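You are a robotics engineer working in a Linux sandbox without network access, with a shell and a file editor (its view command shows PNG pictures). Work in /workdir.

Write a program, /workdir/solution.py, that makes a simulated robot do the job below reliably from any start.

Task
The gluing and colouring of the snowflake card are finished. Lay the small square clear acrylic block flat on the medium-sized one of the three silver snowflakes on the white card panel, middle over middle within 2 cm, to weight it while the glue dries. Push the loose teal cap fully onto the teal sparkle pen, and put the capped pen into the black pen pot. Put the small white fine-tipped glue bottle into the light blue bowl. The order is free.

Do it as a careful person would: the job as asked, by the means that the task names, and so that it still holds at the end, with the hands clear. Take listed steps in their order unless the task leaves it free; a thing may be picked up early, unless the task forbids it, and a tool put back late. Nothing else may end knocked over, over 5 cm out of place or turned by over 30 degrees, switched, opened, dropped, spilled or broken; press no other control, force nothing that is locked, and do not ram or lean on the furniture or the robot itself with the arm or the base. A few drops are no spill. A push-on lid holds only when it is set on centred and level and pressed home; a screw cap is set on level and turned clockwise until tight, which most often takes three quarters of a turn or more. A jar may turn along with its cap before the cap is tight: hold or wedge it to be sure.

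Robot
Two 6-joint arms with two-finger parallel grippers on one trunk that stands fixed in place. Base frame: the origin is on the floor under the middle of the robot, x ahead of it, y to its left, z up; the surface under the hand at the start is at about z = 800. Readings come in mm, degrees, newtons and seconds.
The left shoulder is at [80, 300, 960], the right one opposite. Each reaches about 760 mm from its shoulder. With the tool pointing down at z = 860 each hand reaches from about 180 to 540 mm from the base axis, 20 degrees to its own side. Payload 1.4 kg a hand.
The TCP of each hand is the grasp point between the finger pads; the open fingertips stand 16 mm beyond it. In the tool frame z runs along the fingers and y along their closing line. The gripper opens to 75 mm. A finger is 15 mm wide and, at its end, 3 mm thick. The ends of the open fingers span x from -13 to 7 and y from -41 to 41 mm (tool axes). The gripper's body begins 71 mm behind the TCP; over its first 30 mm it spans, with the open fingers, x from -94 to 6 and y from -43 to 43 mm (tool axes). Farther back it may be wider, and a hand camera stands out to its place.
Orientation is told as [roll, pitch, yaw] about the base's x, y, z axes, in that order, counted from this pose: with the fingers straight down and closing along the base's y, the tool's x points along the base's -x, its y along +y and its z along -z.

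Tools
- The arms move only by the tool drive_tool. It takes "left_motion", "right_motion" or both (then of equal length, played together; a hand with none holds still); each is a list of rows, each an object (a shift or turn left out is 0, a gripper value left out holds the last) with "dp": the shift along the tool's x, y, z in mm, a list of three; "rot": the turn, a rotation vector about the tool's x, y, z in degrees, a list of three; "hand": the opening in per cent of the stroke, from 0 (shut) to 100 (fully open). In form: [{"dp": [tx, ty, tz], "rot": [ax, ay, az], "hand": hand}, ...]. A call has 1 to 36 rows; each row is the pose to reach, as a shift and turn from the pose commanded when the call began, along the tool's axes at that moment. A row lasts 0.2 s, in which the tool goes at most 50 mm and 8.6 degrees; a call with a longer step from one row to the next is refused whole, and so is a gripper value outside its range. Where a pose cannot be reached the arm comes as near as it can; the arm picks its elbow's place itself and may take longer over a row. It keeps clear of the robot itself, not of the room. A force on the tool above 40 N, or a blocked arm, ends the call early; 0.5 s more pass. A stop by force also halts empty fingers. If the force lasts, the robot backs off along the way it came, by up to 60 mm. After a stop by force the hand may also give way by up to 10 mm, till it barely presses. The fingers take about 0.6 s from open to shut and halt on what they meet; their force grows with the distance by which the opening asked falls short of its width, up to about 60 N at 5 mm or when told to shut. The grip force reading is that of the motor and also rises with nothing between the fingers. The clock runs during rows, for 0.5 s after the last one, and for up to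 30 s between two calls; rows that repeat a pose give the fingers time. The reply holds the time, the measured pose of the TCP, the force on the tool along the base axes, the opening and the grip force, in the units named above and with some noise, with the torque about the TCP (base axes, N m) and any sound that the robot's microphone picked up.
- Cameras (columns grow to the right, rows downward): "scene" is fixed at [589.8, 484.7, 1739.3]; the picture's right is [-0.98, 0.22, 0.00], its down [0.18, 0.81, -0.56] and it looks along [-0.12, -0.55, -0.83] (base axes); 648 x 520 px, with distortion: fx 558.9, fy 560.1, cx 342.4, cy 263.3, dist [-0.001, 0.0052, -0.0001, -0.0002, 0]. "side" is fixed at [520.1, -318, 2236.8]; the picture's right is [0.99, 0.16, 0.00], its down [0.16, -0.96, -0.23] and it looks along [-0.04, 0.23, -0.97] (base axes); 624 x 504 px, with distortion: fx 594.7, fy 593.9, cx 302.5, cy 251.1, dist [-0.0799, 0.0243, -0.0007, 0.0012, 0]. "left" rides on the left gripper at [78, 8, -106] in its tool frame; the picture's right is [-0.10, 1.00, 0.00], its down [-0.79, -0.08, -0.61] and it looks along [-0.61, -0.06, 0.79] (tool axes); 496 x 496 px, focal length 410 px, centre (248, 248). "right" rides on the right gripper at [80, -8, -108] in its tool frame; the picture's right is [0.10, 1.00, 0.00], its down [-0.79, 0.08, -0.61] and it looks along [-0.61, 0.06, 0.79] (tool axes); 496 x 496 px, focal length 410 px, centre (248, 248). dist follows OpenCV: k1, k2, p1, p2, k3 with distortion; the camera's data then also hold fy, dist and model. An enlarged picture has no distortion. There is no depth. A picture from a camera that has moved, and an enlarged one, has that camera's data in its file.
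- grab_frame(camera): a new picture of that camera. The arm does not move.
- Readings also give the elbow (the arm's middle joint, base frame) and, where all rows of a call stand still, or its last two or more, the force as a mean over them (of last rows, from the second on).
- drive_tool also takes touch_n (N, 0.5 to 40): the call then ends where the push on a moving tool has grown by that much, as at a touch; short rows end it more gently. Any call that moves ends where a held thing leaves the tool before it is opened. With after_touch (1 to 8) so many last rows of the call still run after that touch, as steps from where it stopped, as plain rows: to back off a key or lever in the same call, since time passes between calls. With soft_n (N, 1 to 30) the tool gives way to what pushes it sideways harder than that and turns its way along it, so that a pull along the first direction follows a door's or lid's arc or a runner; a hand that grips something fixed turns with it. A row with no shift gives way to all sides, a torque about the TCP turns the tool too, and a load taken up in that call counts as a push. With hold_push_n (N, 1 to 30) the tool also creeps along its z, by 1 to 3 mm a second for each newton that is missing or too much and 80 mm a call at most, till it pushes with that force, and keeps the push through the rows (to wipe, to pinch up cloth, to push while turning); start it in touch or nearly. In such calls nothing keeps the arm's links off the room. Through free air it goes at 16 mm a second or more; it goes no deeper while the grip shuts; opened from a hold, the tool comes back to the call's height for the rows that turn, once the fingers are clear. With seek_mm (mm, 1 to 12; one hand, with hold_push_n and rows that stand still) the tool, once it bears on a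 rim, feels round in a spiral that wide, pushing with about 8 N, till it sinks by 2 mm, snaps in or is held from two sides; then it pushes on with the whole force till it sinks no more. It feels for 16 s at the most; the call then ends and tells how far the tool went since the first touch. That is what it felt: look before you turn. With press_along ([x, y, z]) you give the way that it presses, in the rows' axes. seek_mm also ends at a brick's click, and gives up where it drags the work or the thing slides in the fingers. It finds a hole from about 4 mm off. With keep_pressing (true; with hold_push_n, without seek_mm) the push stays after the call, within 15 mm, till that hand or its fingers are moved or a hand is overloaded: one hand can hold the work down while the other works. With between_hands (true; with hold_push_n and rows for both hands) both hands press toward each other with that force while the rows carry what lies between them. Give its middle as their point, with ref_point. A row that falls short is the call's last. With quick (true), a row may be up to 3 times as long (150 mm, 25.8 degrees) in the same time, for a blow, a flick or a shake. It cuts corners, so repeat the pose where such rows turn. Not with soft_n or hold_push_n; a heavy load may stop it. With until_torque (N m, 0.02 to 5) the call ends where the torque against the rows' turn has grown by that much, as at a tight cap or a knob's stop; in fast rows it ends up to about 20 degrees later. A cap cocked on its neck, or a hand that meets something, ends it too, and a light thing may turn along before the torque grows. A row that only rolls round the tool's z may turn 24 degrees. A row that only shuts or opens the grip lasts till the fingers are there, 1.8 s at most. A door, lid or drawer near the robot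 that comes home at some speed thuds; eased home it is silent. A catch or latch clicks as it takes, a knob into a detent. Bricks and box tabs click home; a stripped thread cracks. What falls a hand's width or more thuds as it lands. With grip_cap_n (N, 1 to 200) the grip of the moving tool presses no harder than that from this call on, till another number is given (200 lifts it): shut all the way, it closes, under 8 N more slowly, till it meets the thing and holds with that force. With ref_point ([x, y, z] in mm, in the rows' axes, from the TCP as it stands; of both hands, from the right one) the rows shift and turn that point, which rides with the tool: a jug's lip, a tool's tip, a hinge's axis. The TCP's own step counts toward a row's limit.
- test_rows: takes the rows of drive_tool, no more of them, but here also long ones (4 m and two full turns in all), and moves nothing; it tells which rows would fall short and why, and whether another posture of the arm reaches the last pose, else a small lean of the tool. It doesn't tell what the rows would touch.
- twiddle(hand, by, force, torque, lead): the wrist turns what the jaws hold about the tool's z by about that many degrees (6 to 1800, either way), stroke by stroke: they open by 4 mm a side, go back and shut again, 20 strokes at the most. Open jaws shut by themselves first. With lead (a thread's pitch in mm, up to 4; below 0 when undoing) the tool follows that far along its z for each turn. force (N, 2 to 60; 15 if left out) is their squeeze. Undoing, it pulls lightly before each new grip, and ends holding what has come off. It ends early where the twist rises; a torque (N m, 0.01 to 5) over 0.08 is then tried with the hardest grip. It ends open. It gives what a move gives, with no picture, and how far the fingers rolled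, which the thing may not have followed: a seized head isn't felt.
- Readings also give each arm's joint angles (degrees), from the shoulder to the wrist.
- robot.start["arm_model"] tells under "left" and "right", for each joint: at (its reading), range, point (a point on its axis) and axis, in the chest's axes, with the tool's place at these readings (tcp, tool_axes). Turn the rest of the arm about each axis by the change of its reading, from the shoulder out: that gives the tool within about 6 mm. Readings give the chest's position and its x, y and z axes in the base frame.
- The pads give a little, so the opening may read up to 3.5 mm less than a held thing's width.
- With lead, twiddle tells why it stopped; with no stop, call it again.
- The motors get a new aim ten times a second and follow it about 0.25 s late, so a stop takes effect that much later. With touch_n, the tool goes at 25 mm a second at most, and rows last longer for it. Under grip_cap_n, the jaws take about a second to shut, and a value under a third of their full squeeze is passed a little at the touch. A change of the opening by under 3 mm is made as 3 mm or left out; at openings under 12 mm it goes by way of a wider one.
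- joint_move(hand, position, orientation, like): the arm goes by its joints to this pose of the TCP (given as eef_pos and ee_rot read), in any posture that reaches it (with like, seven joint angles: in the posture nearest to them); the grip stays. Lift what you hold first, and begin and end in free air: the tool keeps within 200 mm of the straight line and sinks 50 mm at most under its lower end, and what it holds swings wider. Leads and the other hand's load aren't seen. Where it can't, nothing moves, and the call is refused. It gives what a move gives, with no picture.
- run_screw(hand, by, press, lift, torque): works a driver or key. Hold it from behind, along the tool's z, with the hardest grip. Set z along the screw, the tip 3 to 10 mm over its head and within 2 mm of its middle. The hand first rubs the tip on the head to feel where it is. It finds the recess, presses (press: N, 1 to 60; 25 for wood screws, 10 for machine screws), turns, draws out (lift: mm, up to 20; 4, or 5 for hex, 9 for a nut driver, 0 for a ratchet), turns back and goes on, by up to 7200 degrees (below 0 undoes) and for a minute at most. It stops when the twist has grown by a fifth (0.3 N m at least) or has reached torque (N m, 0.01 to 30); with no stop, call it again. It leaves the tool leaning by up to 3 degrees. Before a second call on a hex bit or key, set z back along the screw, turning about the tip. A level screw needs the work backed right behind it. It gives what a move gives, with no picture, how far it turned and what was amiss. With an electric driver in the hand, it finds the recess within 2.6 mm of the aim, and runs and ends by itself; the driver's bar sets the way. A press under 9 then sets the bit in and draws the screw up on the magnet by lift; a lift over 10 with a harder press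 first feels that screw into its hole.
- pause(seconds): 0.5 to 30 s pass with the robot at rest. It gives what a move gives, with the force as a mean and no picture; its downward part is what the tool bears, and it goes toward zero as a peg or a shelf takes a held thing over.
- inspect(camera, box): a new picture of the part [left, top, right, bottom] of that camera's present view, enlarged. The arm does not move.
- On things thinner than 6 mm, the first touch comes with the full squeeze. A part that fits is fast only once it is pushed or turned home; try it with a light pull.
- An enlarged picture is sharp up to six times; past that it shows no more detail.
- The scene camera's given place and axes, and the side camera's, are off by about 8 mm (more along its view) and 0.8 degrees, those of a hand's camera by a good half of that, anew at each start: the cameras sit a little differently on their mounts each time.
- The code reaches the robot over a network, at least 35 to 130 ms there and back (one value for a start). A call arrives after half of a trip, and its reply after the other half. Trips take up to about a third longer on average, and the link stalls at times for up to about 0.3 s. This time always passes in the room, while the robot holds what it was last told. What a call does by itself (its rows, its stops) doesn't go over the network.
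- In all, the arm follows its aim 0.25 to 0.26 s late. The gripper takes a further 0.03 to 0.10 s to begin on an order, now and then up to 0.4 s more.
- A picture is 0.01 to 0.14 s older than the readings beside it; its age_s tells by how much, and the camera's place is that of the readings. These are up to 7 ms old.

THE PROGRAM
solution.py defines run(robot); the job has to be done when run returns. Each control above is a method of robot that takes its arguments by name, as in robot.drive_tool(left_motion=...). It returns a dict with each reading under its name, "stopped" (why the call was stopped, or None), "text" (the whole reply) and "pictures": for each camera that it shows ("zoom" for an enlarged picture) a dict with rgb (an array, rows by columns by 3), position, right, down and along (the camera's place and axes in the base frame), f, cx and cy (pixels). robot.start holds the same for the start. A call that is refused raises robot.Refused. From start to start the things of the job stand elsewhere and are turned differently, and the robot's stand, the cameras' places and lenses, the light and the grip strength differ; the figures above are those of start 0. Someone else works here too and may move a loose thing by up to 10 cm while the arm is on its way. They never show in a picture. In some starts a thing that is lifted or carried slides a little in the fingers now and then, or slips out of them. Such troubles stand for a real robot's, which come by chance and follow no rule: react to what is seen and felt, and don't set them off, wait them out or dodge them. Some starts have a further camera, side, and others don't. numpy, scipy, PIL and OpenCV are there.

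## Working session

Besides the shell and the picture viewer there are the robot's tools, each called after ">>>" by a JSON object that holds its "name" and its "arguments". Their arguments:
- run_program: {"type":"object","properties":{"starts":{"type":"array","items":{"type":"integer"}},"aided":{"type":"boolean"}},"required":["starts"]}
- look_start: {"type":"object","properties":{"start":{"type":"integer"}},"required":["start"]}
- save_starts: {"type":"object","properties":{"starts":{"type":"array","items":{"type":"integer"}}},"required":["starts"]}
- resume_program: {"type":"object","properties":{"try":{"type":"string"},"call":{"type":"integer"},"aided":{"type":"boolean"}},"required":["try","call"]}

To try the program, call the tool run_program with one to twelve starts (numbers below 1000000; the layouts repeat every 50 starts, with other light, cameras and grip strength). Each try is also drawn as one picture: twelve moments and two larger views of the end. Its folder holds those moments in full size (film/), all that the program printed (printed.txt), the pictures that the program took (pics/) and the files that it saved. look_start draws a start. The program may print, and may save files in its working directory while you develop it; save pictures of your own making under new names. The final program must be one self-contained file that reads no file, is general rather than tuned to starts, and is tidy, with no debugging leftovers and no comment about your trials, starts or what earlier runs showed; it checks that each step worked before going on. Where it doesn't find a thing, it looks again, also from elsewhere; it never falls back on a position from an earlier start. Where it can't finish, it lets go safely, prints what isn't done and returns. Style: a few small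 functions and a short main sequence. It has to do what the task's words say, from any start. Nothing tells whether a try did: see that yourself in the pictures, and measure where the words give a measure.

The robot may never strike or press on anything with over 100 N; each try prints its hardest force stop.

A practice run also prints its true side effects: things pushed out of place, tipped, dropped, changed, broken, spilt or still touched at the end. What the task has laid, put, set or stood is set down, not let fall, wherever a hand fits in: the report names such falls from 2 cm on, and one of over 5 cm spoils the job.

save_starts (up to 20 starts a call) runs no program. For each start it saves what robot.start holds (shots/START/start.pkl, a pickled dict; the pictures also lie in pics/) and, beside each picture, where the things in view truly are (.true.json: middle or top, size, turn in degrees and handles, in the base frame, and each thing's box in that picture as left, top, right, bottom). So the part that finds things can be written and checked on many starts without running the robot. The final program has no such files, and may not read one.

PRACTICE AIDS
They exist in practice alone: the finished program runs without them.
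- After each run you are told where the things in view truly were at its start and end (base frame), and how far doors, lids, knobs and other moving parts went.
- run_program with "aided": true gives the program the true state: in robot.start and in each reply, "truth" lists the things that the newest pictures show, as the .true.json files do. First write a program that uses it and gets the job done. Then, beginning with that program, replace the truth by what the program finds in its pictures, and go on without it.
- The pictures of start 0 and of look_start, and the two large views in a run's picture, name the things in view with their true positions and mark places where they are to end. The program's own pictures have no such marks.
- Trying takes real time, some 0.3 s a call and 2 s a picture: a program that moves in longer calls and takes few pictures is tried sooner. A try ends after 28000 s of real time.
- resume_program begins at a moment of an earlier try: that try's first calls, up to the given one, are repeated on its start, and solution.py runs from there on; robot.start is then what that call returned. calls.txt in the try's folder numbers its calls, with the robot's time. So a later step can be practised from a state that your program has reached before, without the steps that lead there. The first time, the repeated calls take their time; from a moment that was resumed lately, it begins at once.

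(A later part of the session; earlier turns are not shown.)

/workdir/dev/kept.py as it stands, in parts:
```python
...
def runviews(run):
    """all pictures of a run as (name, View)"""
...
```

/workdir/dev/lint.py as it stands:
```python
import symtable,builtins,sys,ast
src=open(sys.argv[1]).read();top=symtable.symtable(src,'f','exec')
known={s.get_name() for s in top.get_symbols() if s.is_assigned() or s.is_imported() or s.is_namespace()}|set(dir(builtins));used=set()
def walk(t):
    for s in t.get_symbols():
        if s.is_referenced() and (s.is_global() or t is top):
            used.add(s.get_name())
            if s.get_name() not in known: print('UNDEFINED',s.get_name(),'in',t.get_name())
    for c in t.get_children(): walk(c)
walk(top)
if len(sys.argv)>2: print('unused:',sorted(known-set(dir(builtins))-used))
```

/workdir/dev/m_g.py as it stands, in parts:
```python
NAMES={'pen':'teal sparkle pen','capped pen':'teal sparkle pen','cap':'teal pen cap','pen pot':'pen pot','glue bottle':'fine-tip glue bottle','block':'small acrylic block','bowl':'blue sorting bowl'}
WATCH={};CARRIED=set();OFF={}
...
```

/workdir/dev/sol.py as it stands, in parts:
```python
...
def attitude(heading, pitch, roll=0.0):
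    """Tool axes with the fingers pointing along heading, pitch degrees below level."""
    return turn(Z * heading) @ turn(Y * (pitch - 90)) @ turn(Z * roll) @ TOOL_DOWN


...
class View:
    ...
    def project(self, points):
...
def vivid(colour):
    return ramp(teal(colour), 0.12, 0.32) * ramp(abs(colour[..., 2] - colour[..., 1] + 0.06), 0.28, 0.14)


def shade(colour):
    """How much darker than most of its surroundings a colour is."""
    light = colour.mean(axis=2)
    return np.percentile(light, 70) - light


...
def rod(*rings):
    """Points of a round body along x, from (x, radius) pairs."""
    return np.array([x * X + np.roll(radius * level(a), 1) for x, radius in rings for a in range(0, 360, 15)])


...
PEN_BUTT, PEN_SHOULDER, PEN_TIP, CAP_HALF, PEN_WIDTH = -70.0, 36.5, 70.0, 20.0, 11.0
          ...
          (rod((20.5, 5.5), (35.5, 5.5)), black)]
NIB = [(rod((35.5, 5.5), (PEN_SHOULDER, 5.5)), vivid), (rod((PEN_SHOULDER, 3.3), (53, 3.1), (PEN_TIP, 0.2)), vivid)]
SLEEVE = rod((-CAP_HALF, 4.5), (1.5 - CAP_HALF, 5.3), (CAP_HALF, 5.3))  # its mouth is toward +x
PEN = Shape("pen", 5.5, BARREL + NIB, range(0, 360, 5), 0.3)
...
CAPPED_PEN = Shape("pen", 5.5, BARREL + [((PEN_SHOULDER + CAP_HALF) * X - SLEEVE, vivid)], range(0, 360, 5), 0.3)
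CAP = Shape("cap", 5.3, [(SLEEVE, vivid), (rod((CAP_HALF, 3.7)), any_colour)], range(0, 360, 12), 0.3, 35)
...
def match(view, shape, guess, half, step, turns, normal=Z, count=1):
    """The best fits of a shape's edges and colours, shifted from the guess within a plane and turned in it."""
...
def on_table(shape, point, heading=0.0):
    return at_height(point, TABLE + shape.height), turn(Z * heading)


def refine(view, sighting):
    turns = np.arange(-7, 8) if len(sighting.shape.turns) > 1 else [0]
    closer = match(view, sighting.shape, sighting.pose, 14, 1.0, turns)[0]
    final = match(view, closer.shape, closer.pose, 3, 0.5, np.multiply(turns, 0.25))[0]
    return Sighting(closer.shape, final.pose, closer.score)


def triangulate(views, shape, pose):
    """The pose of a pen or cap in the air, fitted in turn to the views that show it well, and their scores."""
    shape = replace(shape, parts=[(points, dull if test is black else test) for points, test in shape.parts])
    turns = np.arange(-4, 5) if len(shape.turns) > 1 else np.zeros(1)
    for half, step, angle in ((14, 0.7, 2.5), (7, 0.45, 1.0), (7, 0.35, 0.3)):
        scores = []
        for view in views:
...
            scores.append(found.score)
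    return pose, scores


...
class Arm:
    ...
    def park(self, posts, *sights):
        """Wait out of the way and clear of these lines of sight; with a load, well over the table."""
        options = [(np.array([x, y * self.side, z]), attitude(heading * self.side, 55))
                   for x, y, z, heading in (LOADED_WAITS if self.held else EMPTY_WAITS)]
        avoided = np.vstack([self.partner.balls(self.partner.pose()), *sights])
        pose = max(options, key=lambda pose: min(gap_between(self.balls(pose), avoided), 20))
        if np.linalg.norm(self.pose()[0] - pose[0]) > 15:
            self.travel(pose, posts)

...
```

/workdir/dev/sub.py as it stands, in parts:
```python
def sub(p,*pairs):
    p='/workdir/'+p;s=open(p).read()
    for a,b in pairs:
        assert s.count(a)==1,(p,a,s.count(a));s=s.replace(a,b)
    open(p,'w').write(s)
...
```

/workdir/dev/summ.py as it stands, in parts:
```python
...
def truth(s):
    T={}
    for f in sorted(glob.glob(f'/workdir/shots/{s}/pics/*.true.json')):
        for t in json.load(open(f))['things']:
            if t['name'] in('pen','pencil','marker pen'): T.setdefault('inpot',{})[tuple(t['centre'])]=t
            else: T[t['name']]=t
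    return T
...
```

View /workdir/v/a.png

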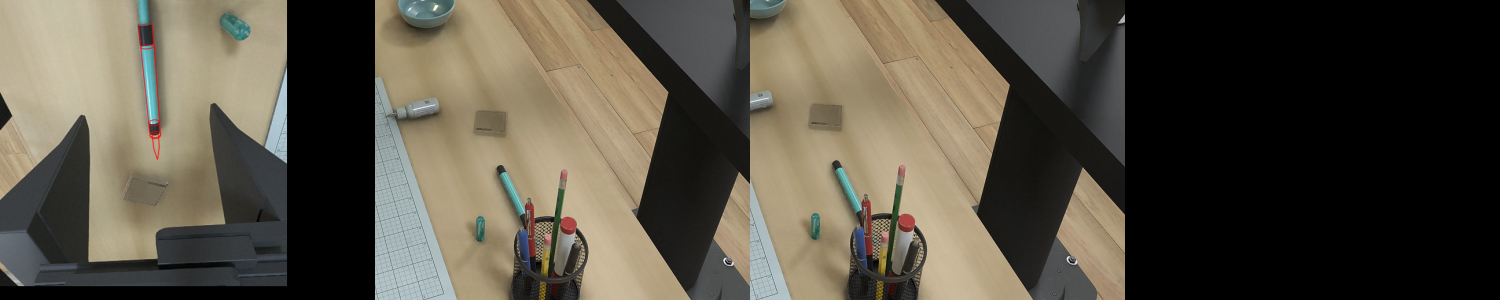

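```bash
cd /workdir/dev; python3 - <<'E'
from sub import *
sub('src/30_arm.py',("attitude(heading * self.side, 55))","attitude(heading * self.side, 48))"))
sub('src/25_things.py',
("def shade(colour):",'''def vivid_end(colour):
    """The pen's nib or cap is tested apart from its barrel, which looks the same both ways round."""
    return 0.35 + 0.65 * vivid(colour)


def shade(colour):'''),
("NIB = [(rod((35.5, 5.5), (PEN_SHOULDER, 5.5)), vivid), (rod((PEN_SHOULDER, 3.3), (53, 3.1), (PEN_TIP, 0.2)), vivid)]",
"NIB = [(rod((35.5, 5.5), (PEN_SHOULDER, 5.5)), vivid), (rod((PEN_SHOULDER, 3.3), (53, 3.1), (PEN_TIP, 0.2)), vivid_end)]"),
("* X - SLEEVE, vivid)]","* X - SLEEVE, vivid_end)]"),
("(points, dull if test is black else test)","(points, {black: dull, vivid_end: vivid}.get(test, test))"))
E
./build.sh m_g.py; cat > k34.py <<'E'
from kept import *
import sol
old=replace(PEN,parts=[(p,vivid if t is vivid_end else t) for p,t in PEN.parts])
for run in sorted(glob.glob('/workdir/runs/03[0-5]_*')):
    run=run.split('/')[-1];n=int(run.split('start')[1])
    b,names,get=runviews(run);c=np.array(truth(n)['teal sparkle pen']['centre'],float);best=None
    for nm in names:
        if 'zoom' in nm and 60<int(nm.split('_')[0])<125:
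            v=get(nm);px=v.project(c);size=np.array(v.picture['rgb'].shape[1::-1])
            if np.linalg.norm(px-size/2)<70 and v.picture['f']>2200: best=v;break
    if best is None: print(run,'-');continue
    f=lambda sh,p,h:round(float(refine(best,match(best,sh,on_table(PEN,p,h),10,2,[0])[0]).score),2)
    print(run,f(old,c,90),f(PEN,c,90),'rev',f(old,c-33*Y,-90),f(PEN,c-33*Y,-90))
E
timeout 500 python3 k34.py
```

```text
UNDEFINED tweak in run
030_start10 0.51 0.46 rev 0.25 0.11
030_start11 0.54 0.49 rev 0.25 0.11
030_start14 0.61 0.55 rev 0.3 0.13
030_start15 0.59 0.53 rev 0.26 0.11
030_start16 0.61 0.56 rev 0.34 0.14
030_start17 0.47 0.41 rev 0.22 0.09
031_start10 0.52 0.47 rev 0.26 0.11
031_start11 0.52 0.46 rev 0.23 0.1
031_start18 0.51 0.46 rev 0.27 0.11
031_start19 0.51 0.45 rev 0.22 0.09
031_start20 0.65 0.6 rev 0.37 0.16
031_start21 0.58 0.5 rev 0.26 0.11
032_start22 0.62 0.57 rev 0.35 0.14
032_start23 0.62 0.58 rev 0.35 0.14
032_start24 0.58 0.52 rev 0.29 0.12
032_start25 0.45 0.4 rev 0.25 0.1
032_start26 0.64 0.6 rev 0.35 0.14
032_start27 0.56 0.52 rev 0.33 0.14
033_start28 0.63 0.59 rev 0.35 0.15
033_start29 0.61 0.57 rev 0.33 0.13
033_start30 0.57 0.51 rev 0.28 0.12
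033_start31 0.62 0.56 rev 0.35 0.15
033_start32 0.56 0.48 rev 0.28 0.12
033_start33 0.62 0.54 rev 0.31 0.13
034_start28 0.64 0.6 rev 0.36 0.15
034_start29 0.64 0.58 rev 0.34 0.14
034_start30 0.57 0.52 rev 0.27 0.12
034_start34 0.54 0.49 rev 0.33 0.15
034_start35 0.65 0.63 rev 0.38 0.16
034_start36 0.56 0.52 rev 0.29 0.12
035_start11 0.53 0.48 rev 0.22 0.09
035_start30 0.57 0.5 rev 0.27 0.12
035_start35 0.66 0.63 rev 0.38 0.16
035_start37 0.59 0.53 rev 0.36 0.15
035_start38 0.31 0.15 rev 0.38 0.16
035_start39 0.57 0.51 rev 0.31 0.13
```

```bash
cd /workdir && wc -l src/*.py && cat dev/build.sh
```

```text
   26 src/00_head.py
  110 src/10_geometry.py
  143 src/20_pictures.py
  214 src/25_things.py
  257 src/30_arm.py
   75 src/40_calib.py
  126 src/50_bench.py
  263 src/60_handling.py
  281 src/70_pen.py
   43 src/80_main.py
 1538 total
#!/bin/bash
# build.sh [extra]: concatenates the parts (plus a dev main) into solution.py
cd /workdir; cat src/[0-9]*.py > dev/sol.py; cp dev/sol.py solution.py
[ -n "$1" ] && cat dev/devlog.py dev/$1 >> solution.py
python3 -m py_compile solution.py
python3 dev/lint.py solution.py
```

```bash
cd /workdir && cat src/00_head.py src/10_geometry.py src/20_pictures.py src/25_things.py
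```

```text
"""Weight the snowflake with the block, cap the teal pen and pot it, put the glue in the bowl.

Lengths are in mm and angles in degrees, in the base frame. A pose is (position, tool axes).
"""
from contextlib import suppress
from dataclasses import dataclass, replace
from functools import lru_cache
from itertools import islice, product

import cv2
import numpy as np
from scipy import ndimage, signal
from scipy.optimize import least_squares
from scipy.spatial.distance import cdist
from scipy.spatial.transform import Rotation

X, Y, Z = np.eye(3)
TABLE, MAT, CARD = 800.0, 803.0, 804.0
GRID_PITCH = 25.4
MAT_MIDDLE, MAT_HALF = np.array([47.0, -14.0, 0.0]), np.array([159.0, 216.0])  # from the snowflake


class Trouble(Exception):
    """A step did not work out."""


# ---------------------------------------------------------------- geometry

SIDES = {"left": 1, "right": -1}
TOOL_DOWN = np.diag([-1.0, 1.0, -1.0])
LINKS = np.array([264.0, 252.24, 74.0])
FOREARM_BEND = 13.76
WRIST_TO_TCP = np.array([44.0, 0.0, 166.3])
JOINT_MIN = np.array([-148, -88, 2, -88, 2, -118])
JOINT_MAX = np.array([173, 118, 175, 88, 178, 118])
JOINT_STIFFNESS = np.array([80, 80, 80, 10, 10, 10])  # N m per radian


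def unit(v):
    return v / np.linalg.norm(v)


def turn(vector):
    return cv2.Rodrigues(np.radians(vector, dtype=float))[0]


def turn_vector(matrix):
    return Rotation.from_matrix(matrix).as_rotvec(degrees=True)


def level(heading):
    return np.array([np.cos(np.radians(heading)), np.sin(np.radians(heading)), 0.0])


def bearing(v):
    return np.degrees(np.arctan2(v[1], v[0]))


def attitude(heading, pitch, roll=0.0):
    """Tool axes with the fingers pointing along heading, pitch degrees below level."""
    return turn(Z * heading) @ turn(Y * (pitch - 90)) @ turn(Z * roll) @ TOOL_DOWN


def compose(a, b):
    return a[0] + a[1] @ b[0], a[1] @ b[1]


def inverse(pose):
    return -pose[1].T @ pose[0], pose[1].T


def nudge(pose, step):
    """The pose after a shift and turn (six numbers) along its own axes."""
    return compose(pose, (step[:3], turn(step[3:])))


def difference(a, b):
    """The step that nudges pose a onto pose b."""
    shift, axes = compose(inverse(a), b)
    return np.r_[shift, turn_vector(axes)]


def shifted(pose, shift):
    return pose[0] + shift, pose[1]


def placed(pose, points):
    return points @ pose[1].T + pose[0]


def turn_onto(a, b):
    """The shortest turn that takes direction a to direction b."""
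    return Rotation.align_vectors([b], [a])[0].as_matrix()


def link_angles(q):
    return np.radians([q[1], q[1] + q[2] - FOREARM_BEND, q[1] + q[2] + q[3]])


def arm_points(side, q):
    """Elbow, wrist pitch joint and wrist yaw joint."""
    angles = link_angles(q)
    out, up = 20 + np.cumsum(LINKS * np.sin(angles)), np.cumsum(LINKS * np.cos(angles))
    return [60, 300 * side, 960] + np.outer(out, level(-side * q[0])) + np.outer(up, Z)


def forward(side, q):
    wrist = turn(Y * (q[1] + q[2] + q[3] - 180)) @ turn(X * side * (q[4] - 90)) @ turn(Z * side * q[5])
    axes = turn(Z * -side * q[0]) @ wrist @ TOOL_DOWN
    return arm_points(side, q)[2] + axes @ WRIST_TO_TCP, axes


def solve_joints(side, pose):
    """Joint angles for a pose, and the room (mm or degrees) left to the nearest limit."""
    wrist = pose[0] - pose[1] @ WRIST_TO_TCP - [60, 300 * side, 960]
    swing = bearing(wrist)
    local = turn(Z * -swing) @ pose[1] @ TOOL_DOWN
    pitch, yaw, roll = bearing(local[::-2, 2]), -np.degrees(np.arcsin(local[1, 2])), bearing(local[1, 1::-1])
    out = np.hypot(*wrist[:2]) - 20 + LINKS[2] * np.sin(np.radians(pitch))
    up = wrist[2] + LINKS[2] * np.cos(np.radians(pitch))
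    a, b, span = LINKS[0], LINKS[1], np.hypot(out, up)
    bend = np.arccos(np.clip((span**2 - a**2 - b**2) / (2 * a * b), -1, 1))
    shoulder = np.degrees(np.arctan2(out, up) - np.arctan2(b * np.sin(bend), a + b * np.cos(bend)))
    elbow = np.degrees(bend) + FOREARM_BEND
    q = np.array([-side * swing, shoulder, elbow, pitch + 180 - shoulder - elbow,
                  90 + side * yaw, side * roll])
    return q, min(a + b - span, *(q - JOINT_MIN), *(JOINT_MAX - q))


def yielding(side, pose, force):
    """How far, in degrees, each soft joint gives under a force at the TCP."""
    q = solve_joints(side, pose)[0]
    levers = np.array([forward(side, q + step)[0] - forward(side, q - step)[0] for step in 0.5 * np.eye(6)])
    return np.degrees(np.degrees(levers) / 1000 @ force / JOINT_STIFFNESS)


# ---------------------------------------------------------------- pictures

def camera_pose(picture):
    axes = np.array([picture["right"], picture["down"], picture["along"]], float)
    return np.array(picture["position"], float), Rotation.from_matrix(axes.T).as_matrix()


@dataclass
class View:
    """A picture with its camera's corrected pose and its colour for the grey of the mat."""
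    picture: dict
    pose: tuple
    grey: np.ndarray

    def nudged(self, step):
        return View(self.picture, nudge(self.pose, step), self.grey)

    def project(self, points):
        local = (points - self.pose[0]) @ self.pose[1]
        depth = np.maximum(local[..., 2], 1.0)
        x, y, p = local[..., 0] / depth, local[..., 1] / depth, self.picture
        k1, k2, p1, p2, k3 = p.get("dist", np.zeros(5))
        r2 = x * x + y * y
        gain = 1 + r2 * (k1 + r2 * (k2 + r2 * k3))
        u = x * gain + 2 * p1 * x * y + p2 * (r2 + 2 * x * x)
        v = y * gain + 2 * p2 * x * y + p1 * (r2 + 2 * y * y)
        return np.stack([p["cx"] + p["f"] * u, p["cy"] + p.get("fy", p["f"]) * v], axis=-1)

    def sample(self, points):
        """Log colours, relative to the mat, at a grid of points, and which of them are in view."""
        rgb = self.picture["rgb"]
        pixels = (self.project(points) - 0.5).astype(np.float32)
        seen = ((pixels > 0) & (pixels < np.array(rgb.shape[1::-1]) - 1)).all(axis=-1)
        colour = cv2.remap(np.ascontiguousarray(rgb), pixels[..., 0], pixels[..., 1],
                           cv2.INTER_LINEAR, borderMode=cv2.BORDER_REPLICATE)
        return np.log((colour + 8.0) / (self.grey + 8.0)).astype(np.float32), seen


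def patch(middle, half, step, along=X, across=Y):
    """A grid of points in a plane: columns run along the first direction, rows along the second."""
    u, v = (np.arange(-round(h / step), round(h / step) + 1) * step for h in np.broadcast_to(half, 2))
    return middle + u[None, :, None] * along + v[:, None, None] * across


def at_height(point, z):
    return np.array([point[0], point[1], z], float)


def teal(colour):
    return colour[..., 1] - colour[..., 0]


def peak(score):
    return np.unravel_index(np.argmax(score), score.shape)


def averaged(image, kernel):
    return signal.fftconvolve(image, kernel / abs(kernel).sum(), "same")


def find_flake(view, near, half):
    """The medium silver snowflake: untinted spokes all round, out to 25 mm, then bare card."""
    points = patch(at_height(near, CARD), half, 1.0)
    colour, seen = view.sample(points)
    light = np.clip(160 + 50 * colour.mean(axis=2), 0, 255)
    ink = np.clip((light - cv2.medianBlur(light.astype(np.uint8), 41)) / 50, -0.2, 0.2) * seen
    y, x = np.mgrid[-31:32, -31:32]
    radius = np.hypot(x, y)
    disc, ring = (radius > 9) & (radius < 25), (radius > 27) & (radius < 31)
    star = disc * np.exp(12j * np.arctan2(y, x))
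    spokes = np.maximum(abs(averaged(ink, star)), abs(averaged(abs(ink), star)))
    inside, beyond = averaged(abs(ink), disc) + 0.01, averaged(abs(ink), ring)
    tint = averaged(teal(colour), disc) - averaged(teal(colour), ring)
    score = spokes / np.sqrt(inside) * np.clip(1.3 - beyond / inside, 0, 1) * np.clip(1.5 - 30 * tint, 0, 1)
    return points[peak(score)], score.max()


def grid_crossings(view, near):
    """Where the heavy lines of the mat's inch grid seem to cross."""
    points = patch(at_height(near, MAT), 200, 0.5)
    colour, seen = view.sample(points)
    light = colour.mean(axis=2)
    ridges = [ndimage.gaussian_filter(light, sigma, order=order)
              for sigma, order in (((2.0, 9), (2, 0)), ((9, 2.0), (0, 2)))]
    score = np.minimum(*ridges) * ndimage.minimum_filter(seen, 25)
    return points[(score == ndimage.maximum_filter(score, 61)) & (score > 0.001)]


def fit_lattice(points):
    """The mapping from the points to grid cells that most of them agree with, and those points."""
    best = None, np.zeros(len(points), bool)
    seeds = points[np.argsort(np.linalg.norm(points - np.median(points, axis=0), axis=1))[:20]]
    for seed, pitch in product(seeds, GRID_PITCH * np.array([0.8, 0.9, 1, 1.12, 1.25, 1.4])):
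        mapping = np.vstack([np.c_[np.eye(2), -seed] / pitch, Z])
        for reach, slack in ((1.8, 0.2), (2.8, 0.15), (4, 0.1), (6, 0.08), (16, 0.06), (16, 0.04)):
            cells = cv2.perspectiveTransform(points[None], mapping)[0]
            good = (abs(cells - cells.round()).max(axis=1) < slack) & (np.linalg.norm(cells, axis=1) < reach)
            if good.sum() < 6 or min(np.ptp(cells[good].round(), axis=0)) < 1:
                break
            if reach < 4:
                mapping[:2] = np.linalg.lstsq(np.c_[points[good], np.ones(good.sum())], cells[good].round(), rcond=None)[0].T
            else:
                mapping = cv2.findHomography(points[good], cells[good].round())[0]
            if mapping is None:
                break
        else:
            best = max(best, (mapping, good), key=lambda fit: fit[1].sum())
    return best


def pose_over_mat(view, near):
    """The camera's pose in the axes of the mat's grid, counted from the snowflake, or None."""
    crossings = grid_crossings(view, near)
    mapping, good = fit_lattice(crossings[:, :2]) if len(crossings) else (None, [])
    if sum(good) < 20:
        return None
    cells = cv2.perspectiveTransform(np.vstack([near, crossings[good]])[None, :, :2], mapping)[0]
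    marks = at_height(near, MAT) + np.c_[(cells[1:].round() - cells[0]) * GRID_PITCH, np.zeros(sum(good))]
    pixels = view.project(crossings[good])
    fit = least_squares(lambda step: (view.nudged(step).project(marks) - pixels).ravel(),
                        np.zeros(6), loss="soft_l1", f_scale=0.5)
    flake, score = find_flake(view.nudged(fit.x), near, 110)
    return shifted(nudge(view.pose, fit.x), -flake) if score > 0.06 else None


def mat_colour(view, flake):
    colour, seen = view.sample(patch(at_height(flake, MAT), 90, 3.0))
    return np.exp(np.median(colour[seen], axis=0)) * (view.grey + 8) - 8


def fingertip_pixels(pictures):
    """The tips of the open fingers, which alone stay dark in all of a hand camera's pictures."""
    light = np.max([p["rgb"] for p in pictures], axis=(0, 3)).astype(np.float32)
    tips = []
    for left in (90, 290):
        window = cv2.GaussianBlur(light, (0, 0), 0.8)[160:320, left:left + 120]
        limit = (np.percentile(window[-30:], 15) + np.median(window[:25])) / 2
        labels = ndimage.label(window < limit)[0]
        rows, columns = np.nonzero(labels == np.argmax(np.bincount(labels[-1])[1:]) + 1)
        tips.append([left + columns[rows <= rows.min() + 3].mean() + 0.5, 160 + rows.min()])
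    return np.array(tips)


# ---------------------------------------------------------------- the things and how they look

def ramp(value, low, high):
    return np.clip((value - low) / (high - low), 0, 1)


def vivid(colour):
    return ramp(teal(colour), 0.12, 0.32) * ramp(abs(colour[..., 2] - colour[..., 1] + 0.06), 0.28, 0.14)


def vivid_end(colour):
    """The pen's nib or cap is tested apart from its barrel, which looks the same both ways round."""
    return 0.35 + 0.65 * vivid(colour)


def shade(colour):
    """How much darker than most of its surroundings a colour is."""
    light = colour.mean(axis=2)
    return np.percentile(light, 70) - light


def dull(colour):
    return 1 - vivid(colour)


def black(colour):
    return ramp(shade(colour), 0.15, 0.7) * dull(colour)


def red(colour):
    return ramp(-teal(colour), 0.4, 0.8)


def white(colour):
    neutral = ramp(abs(colour[..., 0] - colour[..., 2] - 0.02), 0.26, 0.1) * ramp(teal(colour), 0.15, 0.05)
    return neutral * ramp(colour.mean(axis=2), -0.9, -0.6)


def pale_blue(colour):
    return ramp(abs(teal(colour) - 0.19), 0.18, 0.06)


def clear(colour):
    return ramp(teal(colour), 0.2, 0.1) * ramp(colour.mean(axis=2), -1.2, -0.9)


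def any_colour(colour):
    return np.ones(colour.shape[:2])


def rod(*rings):
    """Points of a round body along x, from (x, radius) pairs."""
    return np.array([x * X + np.roll(radius * level(a), 1) for x, radius in rings for a in range(0, 360, 15)])


def post(*rings):
    """The same, along z."""
    return np.roll(rod(*rings), -1, axis=1)


def slab(half, *heights):
    return np.array(list(product((-half, half), (-half, half), heights)), float)


@dataclass(eq=False)
class Shape:
    """Convex parts, each with a test of its colour, round an origin so high over the table."""
    name: str
    height: float
    parts: list
    turns: range  # the headings in which it looks different
    enough: float  # the score from which it counts as seen
    squeeze: float = 30  # newtons

    def points(self):
        return np.vstack([points for points, _ in self.parts])

    def width(self):
        return np.ptp(self.points()[:, 1])


PEN_BUTT, PEN_SHOULDER, PEN_TIP, CAP_HALF, PEN_WIDTH = -70.0, 36.5, 70.0, 20.0, 11.0
BARREL = [(rod((PEN_BUTT, 5.3), (-54, 5.5)), black), (rod((-54, 5.5), (20.5, 5.5)), vivid),
          (rod((20.5, 5.5), (35.5, 5.5)), black)]
NIB = [(rod((35.5, 5.5), (PEN_SHOULDER, 5.5)), vivid), (rod((PEN_SHOULDER, 3.3), (53, 3.1), (PEN_TIP, 0.2)), vivid_end)]
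SLEEVE = rod((-CAP_HALF, 4.5), (1.5 - CAP_HALF, 5.3), (CAP_HALF, 5.3))  # its mouth is toward +x
PEN = Shape("pen", 5.5, BARREL + NIB, range(0, 360, 5), 0.3)
PEN_POINT = Shape("pen", 5.5, [(rod((-5, 5.5), (20.5, 5.5)), vivid), BARREL[2], *NIB], PEN.turns, 0.15)
CAPPED_PEN = Shape("pen", 5.5, BARREL + [((PEN_SHOULDER + CAP_HALF) * X - SLEEVE, vivid_end)], range(0, 360, 5), 0.3)
CAP = Shape("cap", 5.3, [(SLEEVE, vivid), (rod((CAP_HALF, 3.7)), any_colour)], range(0, 360, 12), 0.3, 35)
MOUTH = Shape("cap", 5.3, [(rod((CAP_HALF - 0.1, 5.3)), vivid), CAP.parts[1]], range(1), 0.2)
STANDING_CAP = Shape("cap", CAP_HALF, [(SLEEVE @ turn(Y * 90).T, vivid)], range(1), 0.3, 35)
BOTTLE = Shape("glue bottle", 12, [(rod((-27, 12), (20, 12), (27, 7)), white), (rod((27, 9), (41, 9)), white),
                                   (rod((41, 3.5), (60, 0.8)), any_colour)], range(0, 360, 10), 0.2, 12)
BLOCK = Shape("block", 5, [(slab(23.6, -5, 5), clear), (slab(23.6, 5), clear)], range(0, 90, 6), 0.2)
BOWL = Shape("bowl", 41, [(post((-41, 24), (-30, 39), (-16, 49), (0, 53)), any_colour), (post((0, 53)), pale_blue)], range(1), 0.2)
POT = Shape("pen pot", 98, [(post((-98, 40), (0, 40)), black), (post((-98, 40), (-93, 40)), black),
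                            (post((0, 40)), any_colour)], range(1), 0.1)
MARKER = Shape("marker", 138, [(post((-6, 9), (0, 9)), red), (post((0, 9)), red)], range(1), 0.1)


@dataclass(eq=False)
class Sighting:
    shape: Shape
    pose: tuple
    score: float = 0.0

    def posts(self):
        """Upright cylinders (x, y, radius, top) that cover it."""
        if self.shape is POT:
            return np.array([[*self.pose[0][:2], 48, TABLE + 178]])
        points = self.shape.points()
        radius, top = points[:, 1].max(), self.pose[0][2] + points[:, 2].max()
        if self.shape is BLOCK:
            middles, radius = slab(16, 0) * [1, 1, 0], 10
            middles = np.vstack([middles, middles * X, middles * Y])
        else:
            middles = np.linspace(points[:, 0].min() + radius, points[:, 0].max() - radius, 12)[:, None] * X
        return np.array([[x, y, radius, top] for x, y, _ in placed(self.pose, middles)])


def edge_field(image):
    """Each pixel's edge direction, as the cosine and sine of twice its angle, faded where it is weak."""
    dx, dy = (ndimage.gaussian_filter(image, (1.1, 1.1, 0), order=order) for order in ((0, 1, 0), (1, 0, 0)))
    field = np.dstack([(dx * dx - dy * dy).sum(axis=2), (2 * dx * dy).sum(axis=2)])
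    return field / ((dx * dx + dy * dy).sum(axis=2, keepdims=True) + 0.035**2)


def silhouettes(shape, pose, eye, plane):
    """The parts' outlines, as cast from the eye on the plane through the pose, the farthest first."""
    outlines = []
    for points, test in shape.parts:
        rays = placed(pose, points) - eye
        cast = eye + rays * ((pose[0] - eye) @ plane[2] / (rays @ plane[2]))[:, None] - pose[0]
        outlines.append((np.linalg.norm(rays.mean(axis=0)), cast @ plane[:2].T, test))
    return [outline[1:] for outline in sorted(outlines, key=lambda outline: -outline[0])]


def drawn(outlines, reach, step):
    """A picture of the outlines with one channel for each."""
    labels = np.zeros(2 * (2 * reach[::-1] + 1), np.uint8)
    for label, (points, _) in enumerate(outlines, 1):
        corners = np.rint(16 * (2 * (points / step + reach) + 0.5)).astype(np.int32)
        cv2.fillConvexPoly(labels, cv2.convexHull(corners), label, shift=4)
    return np.dstack([cv2.resize(np.float32(labels == label), None, fx=0.5, fy=0.5, interpolation=cv2.INTER_AREA)
                      for label in range(1, len(outlines) + 1)])


def match(view, shape, guess, half, step, turns, normal=Z, count=1):
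    """The best fits of a shape's edges and colours, shifted from the guess within a plane and turned in it."""
    across = unit(np.cross(normal, guess[1][:, 0]))
    plane = np.array([np.cross(across, normal), across, normal])
    options = [turn(normal * angle) @ guess[1] for angle in turns]
    outlines = [silhouettes(shape, (guess[0], axes), view.pose[0], plane) for axes in options]
    reach = np.max([abs(points).max(axis=0) for parts in outlines for points, _ in parts], axis=0)
    reach = (np.minimum(reach, 400) / step).astype(int) + 5
    places = patch(guess[0], half, step, *plane[:2])
    colour, seen = view.sample(patch(guess[0], (reach + np.array(places.shape[1::-1]) // 2) * step, step, *plane[:2]))
    edges = edge_field(colour) * seen[..., None]
    likeness = {test: np.float32(np.where(seen, test(colour), 0.9)) for _, test in shape.parts}
    scores, drawn_edges = [], []
    for parts in outlines:
        drawing = drawn(parts, reach, step)
        lines = edge_field(0.3 * drawing)
        score = cv2.matchTemplate(edges, lines / np.linalg.norm(lines, axis=2).sum(), cv2.TM_CCORR)
        for test, image in likeness.items():
            area = drawing[..., [test is own for _, own in parts]].sum(axis=2)
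            if area.sum() > 1:
                score *= cv2.matchTemplate(image, area / area.sum(), cv2.TM_CCORR)
        scores.append(score)
        drawn_edges.append(lines)
    best, which, found = np.max(scores, axis=0), np.argmax(scores, axis=0), []
    for _ in range(count):
        at = peak(best)
        whole = evenness(edges[at[0]:, at[1]:], drawn_edges[which[at]])
        found.append(Sighting(shape, (places[at], options[which[at]]), best[at] * whole))
        best[np.linalg.norm(places - places[at], axis=2) < 30] = 0
    return found


def evenness(edges, lines):
    """Near 1 if all four quarters of the drawn lines are seen alike, near 0 if one is missing."""
    weight = np.linalg.norm(lines, axis=2)
    agreement = (edges[:len(lines), :lines.shape[1]] * lines).sum(axis=2)
    (row, column), (rows, columns) = ndimage.center_of_mass(weight), np.indices(weight.shape)
    quarter = (2 * (rows > row) + (columns > column)).ravel()
    shares = np.bincount(quarter, agreement.ravel()) / (np.bincount(quarter, weight.ravel()) + 1e-3)
    return np.sqrt(np.clip(shares.min() / max(shares.mean(), 1e-3), 0.05, 1))


def on_table(shape, point, heading=0.0):
    return at_height(point, TABLE + shape.height), turn(Z * heading)


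def refine(view, sighting):
    turns = np.arange(-7, 8) if len(sighting.shape.turns) > 1 else [0]
    closer = match(view, sighting.shape, sighting.pose, 14, 1.0, turns)[0]
    final = match(view, closer.shape, closer.pose, 3, 0.5, np.multiply(turns, 0.25))[0]
    return Sighting(closer.shape, final.pose, closer.score)


def triangulate(views, shape, pose):
    """The pose of a pen or cap in the air, fitted in turn to the views that show it well, and their scores."""
    shape = replace(shape, parts=[(points, {black: dull, vivid_end: vivid}.get(test, test)) for points, test in shape.parts])
    turns = np.arange(-4, 5) if len(shape.turns) > 1 else np.zeros(1)
    for half, step, angle in ((14, 0.7, 2.5), (7, 0.45, 1.0), (7, 0.35, 0.3)):
        scores = []
        for view in views:
            found = match(view, shape, pose, half, step, angle * turns, unit(view.pose[0] - pose[0]))[0]
            pose = found.pose if found.score > 0.22 else pose
            scores.append(found.score)
    return pose, scores
```

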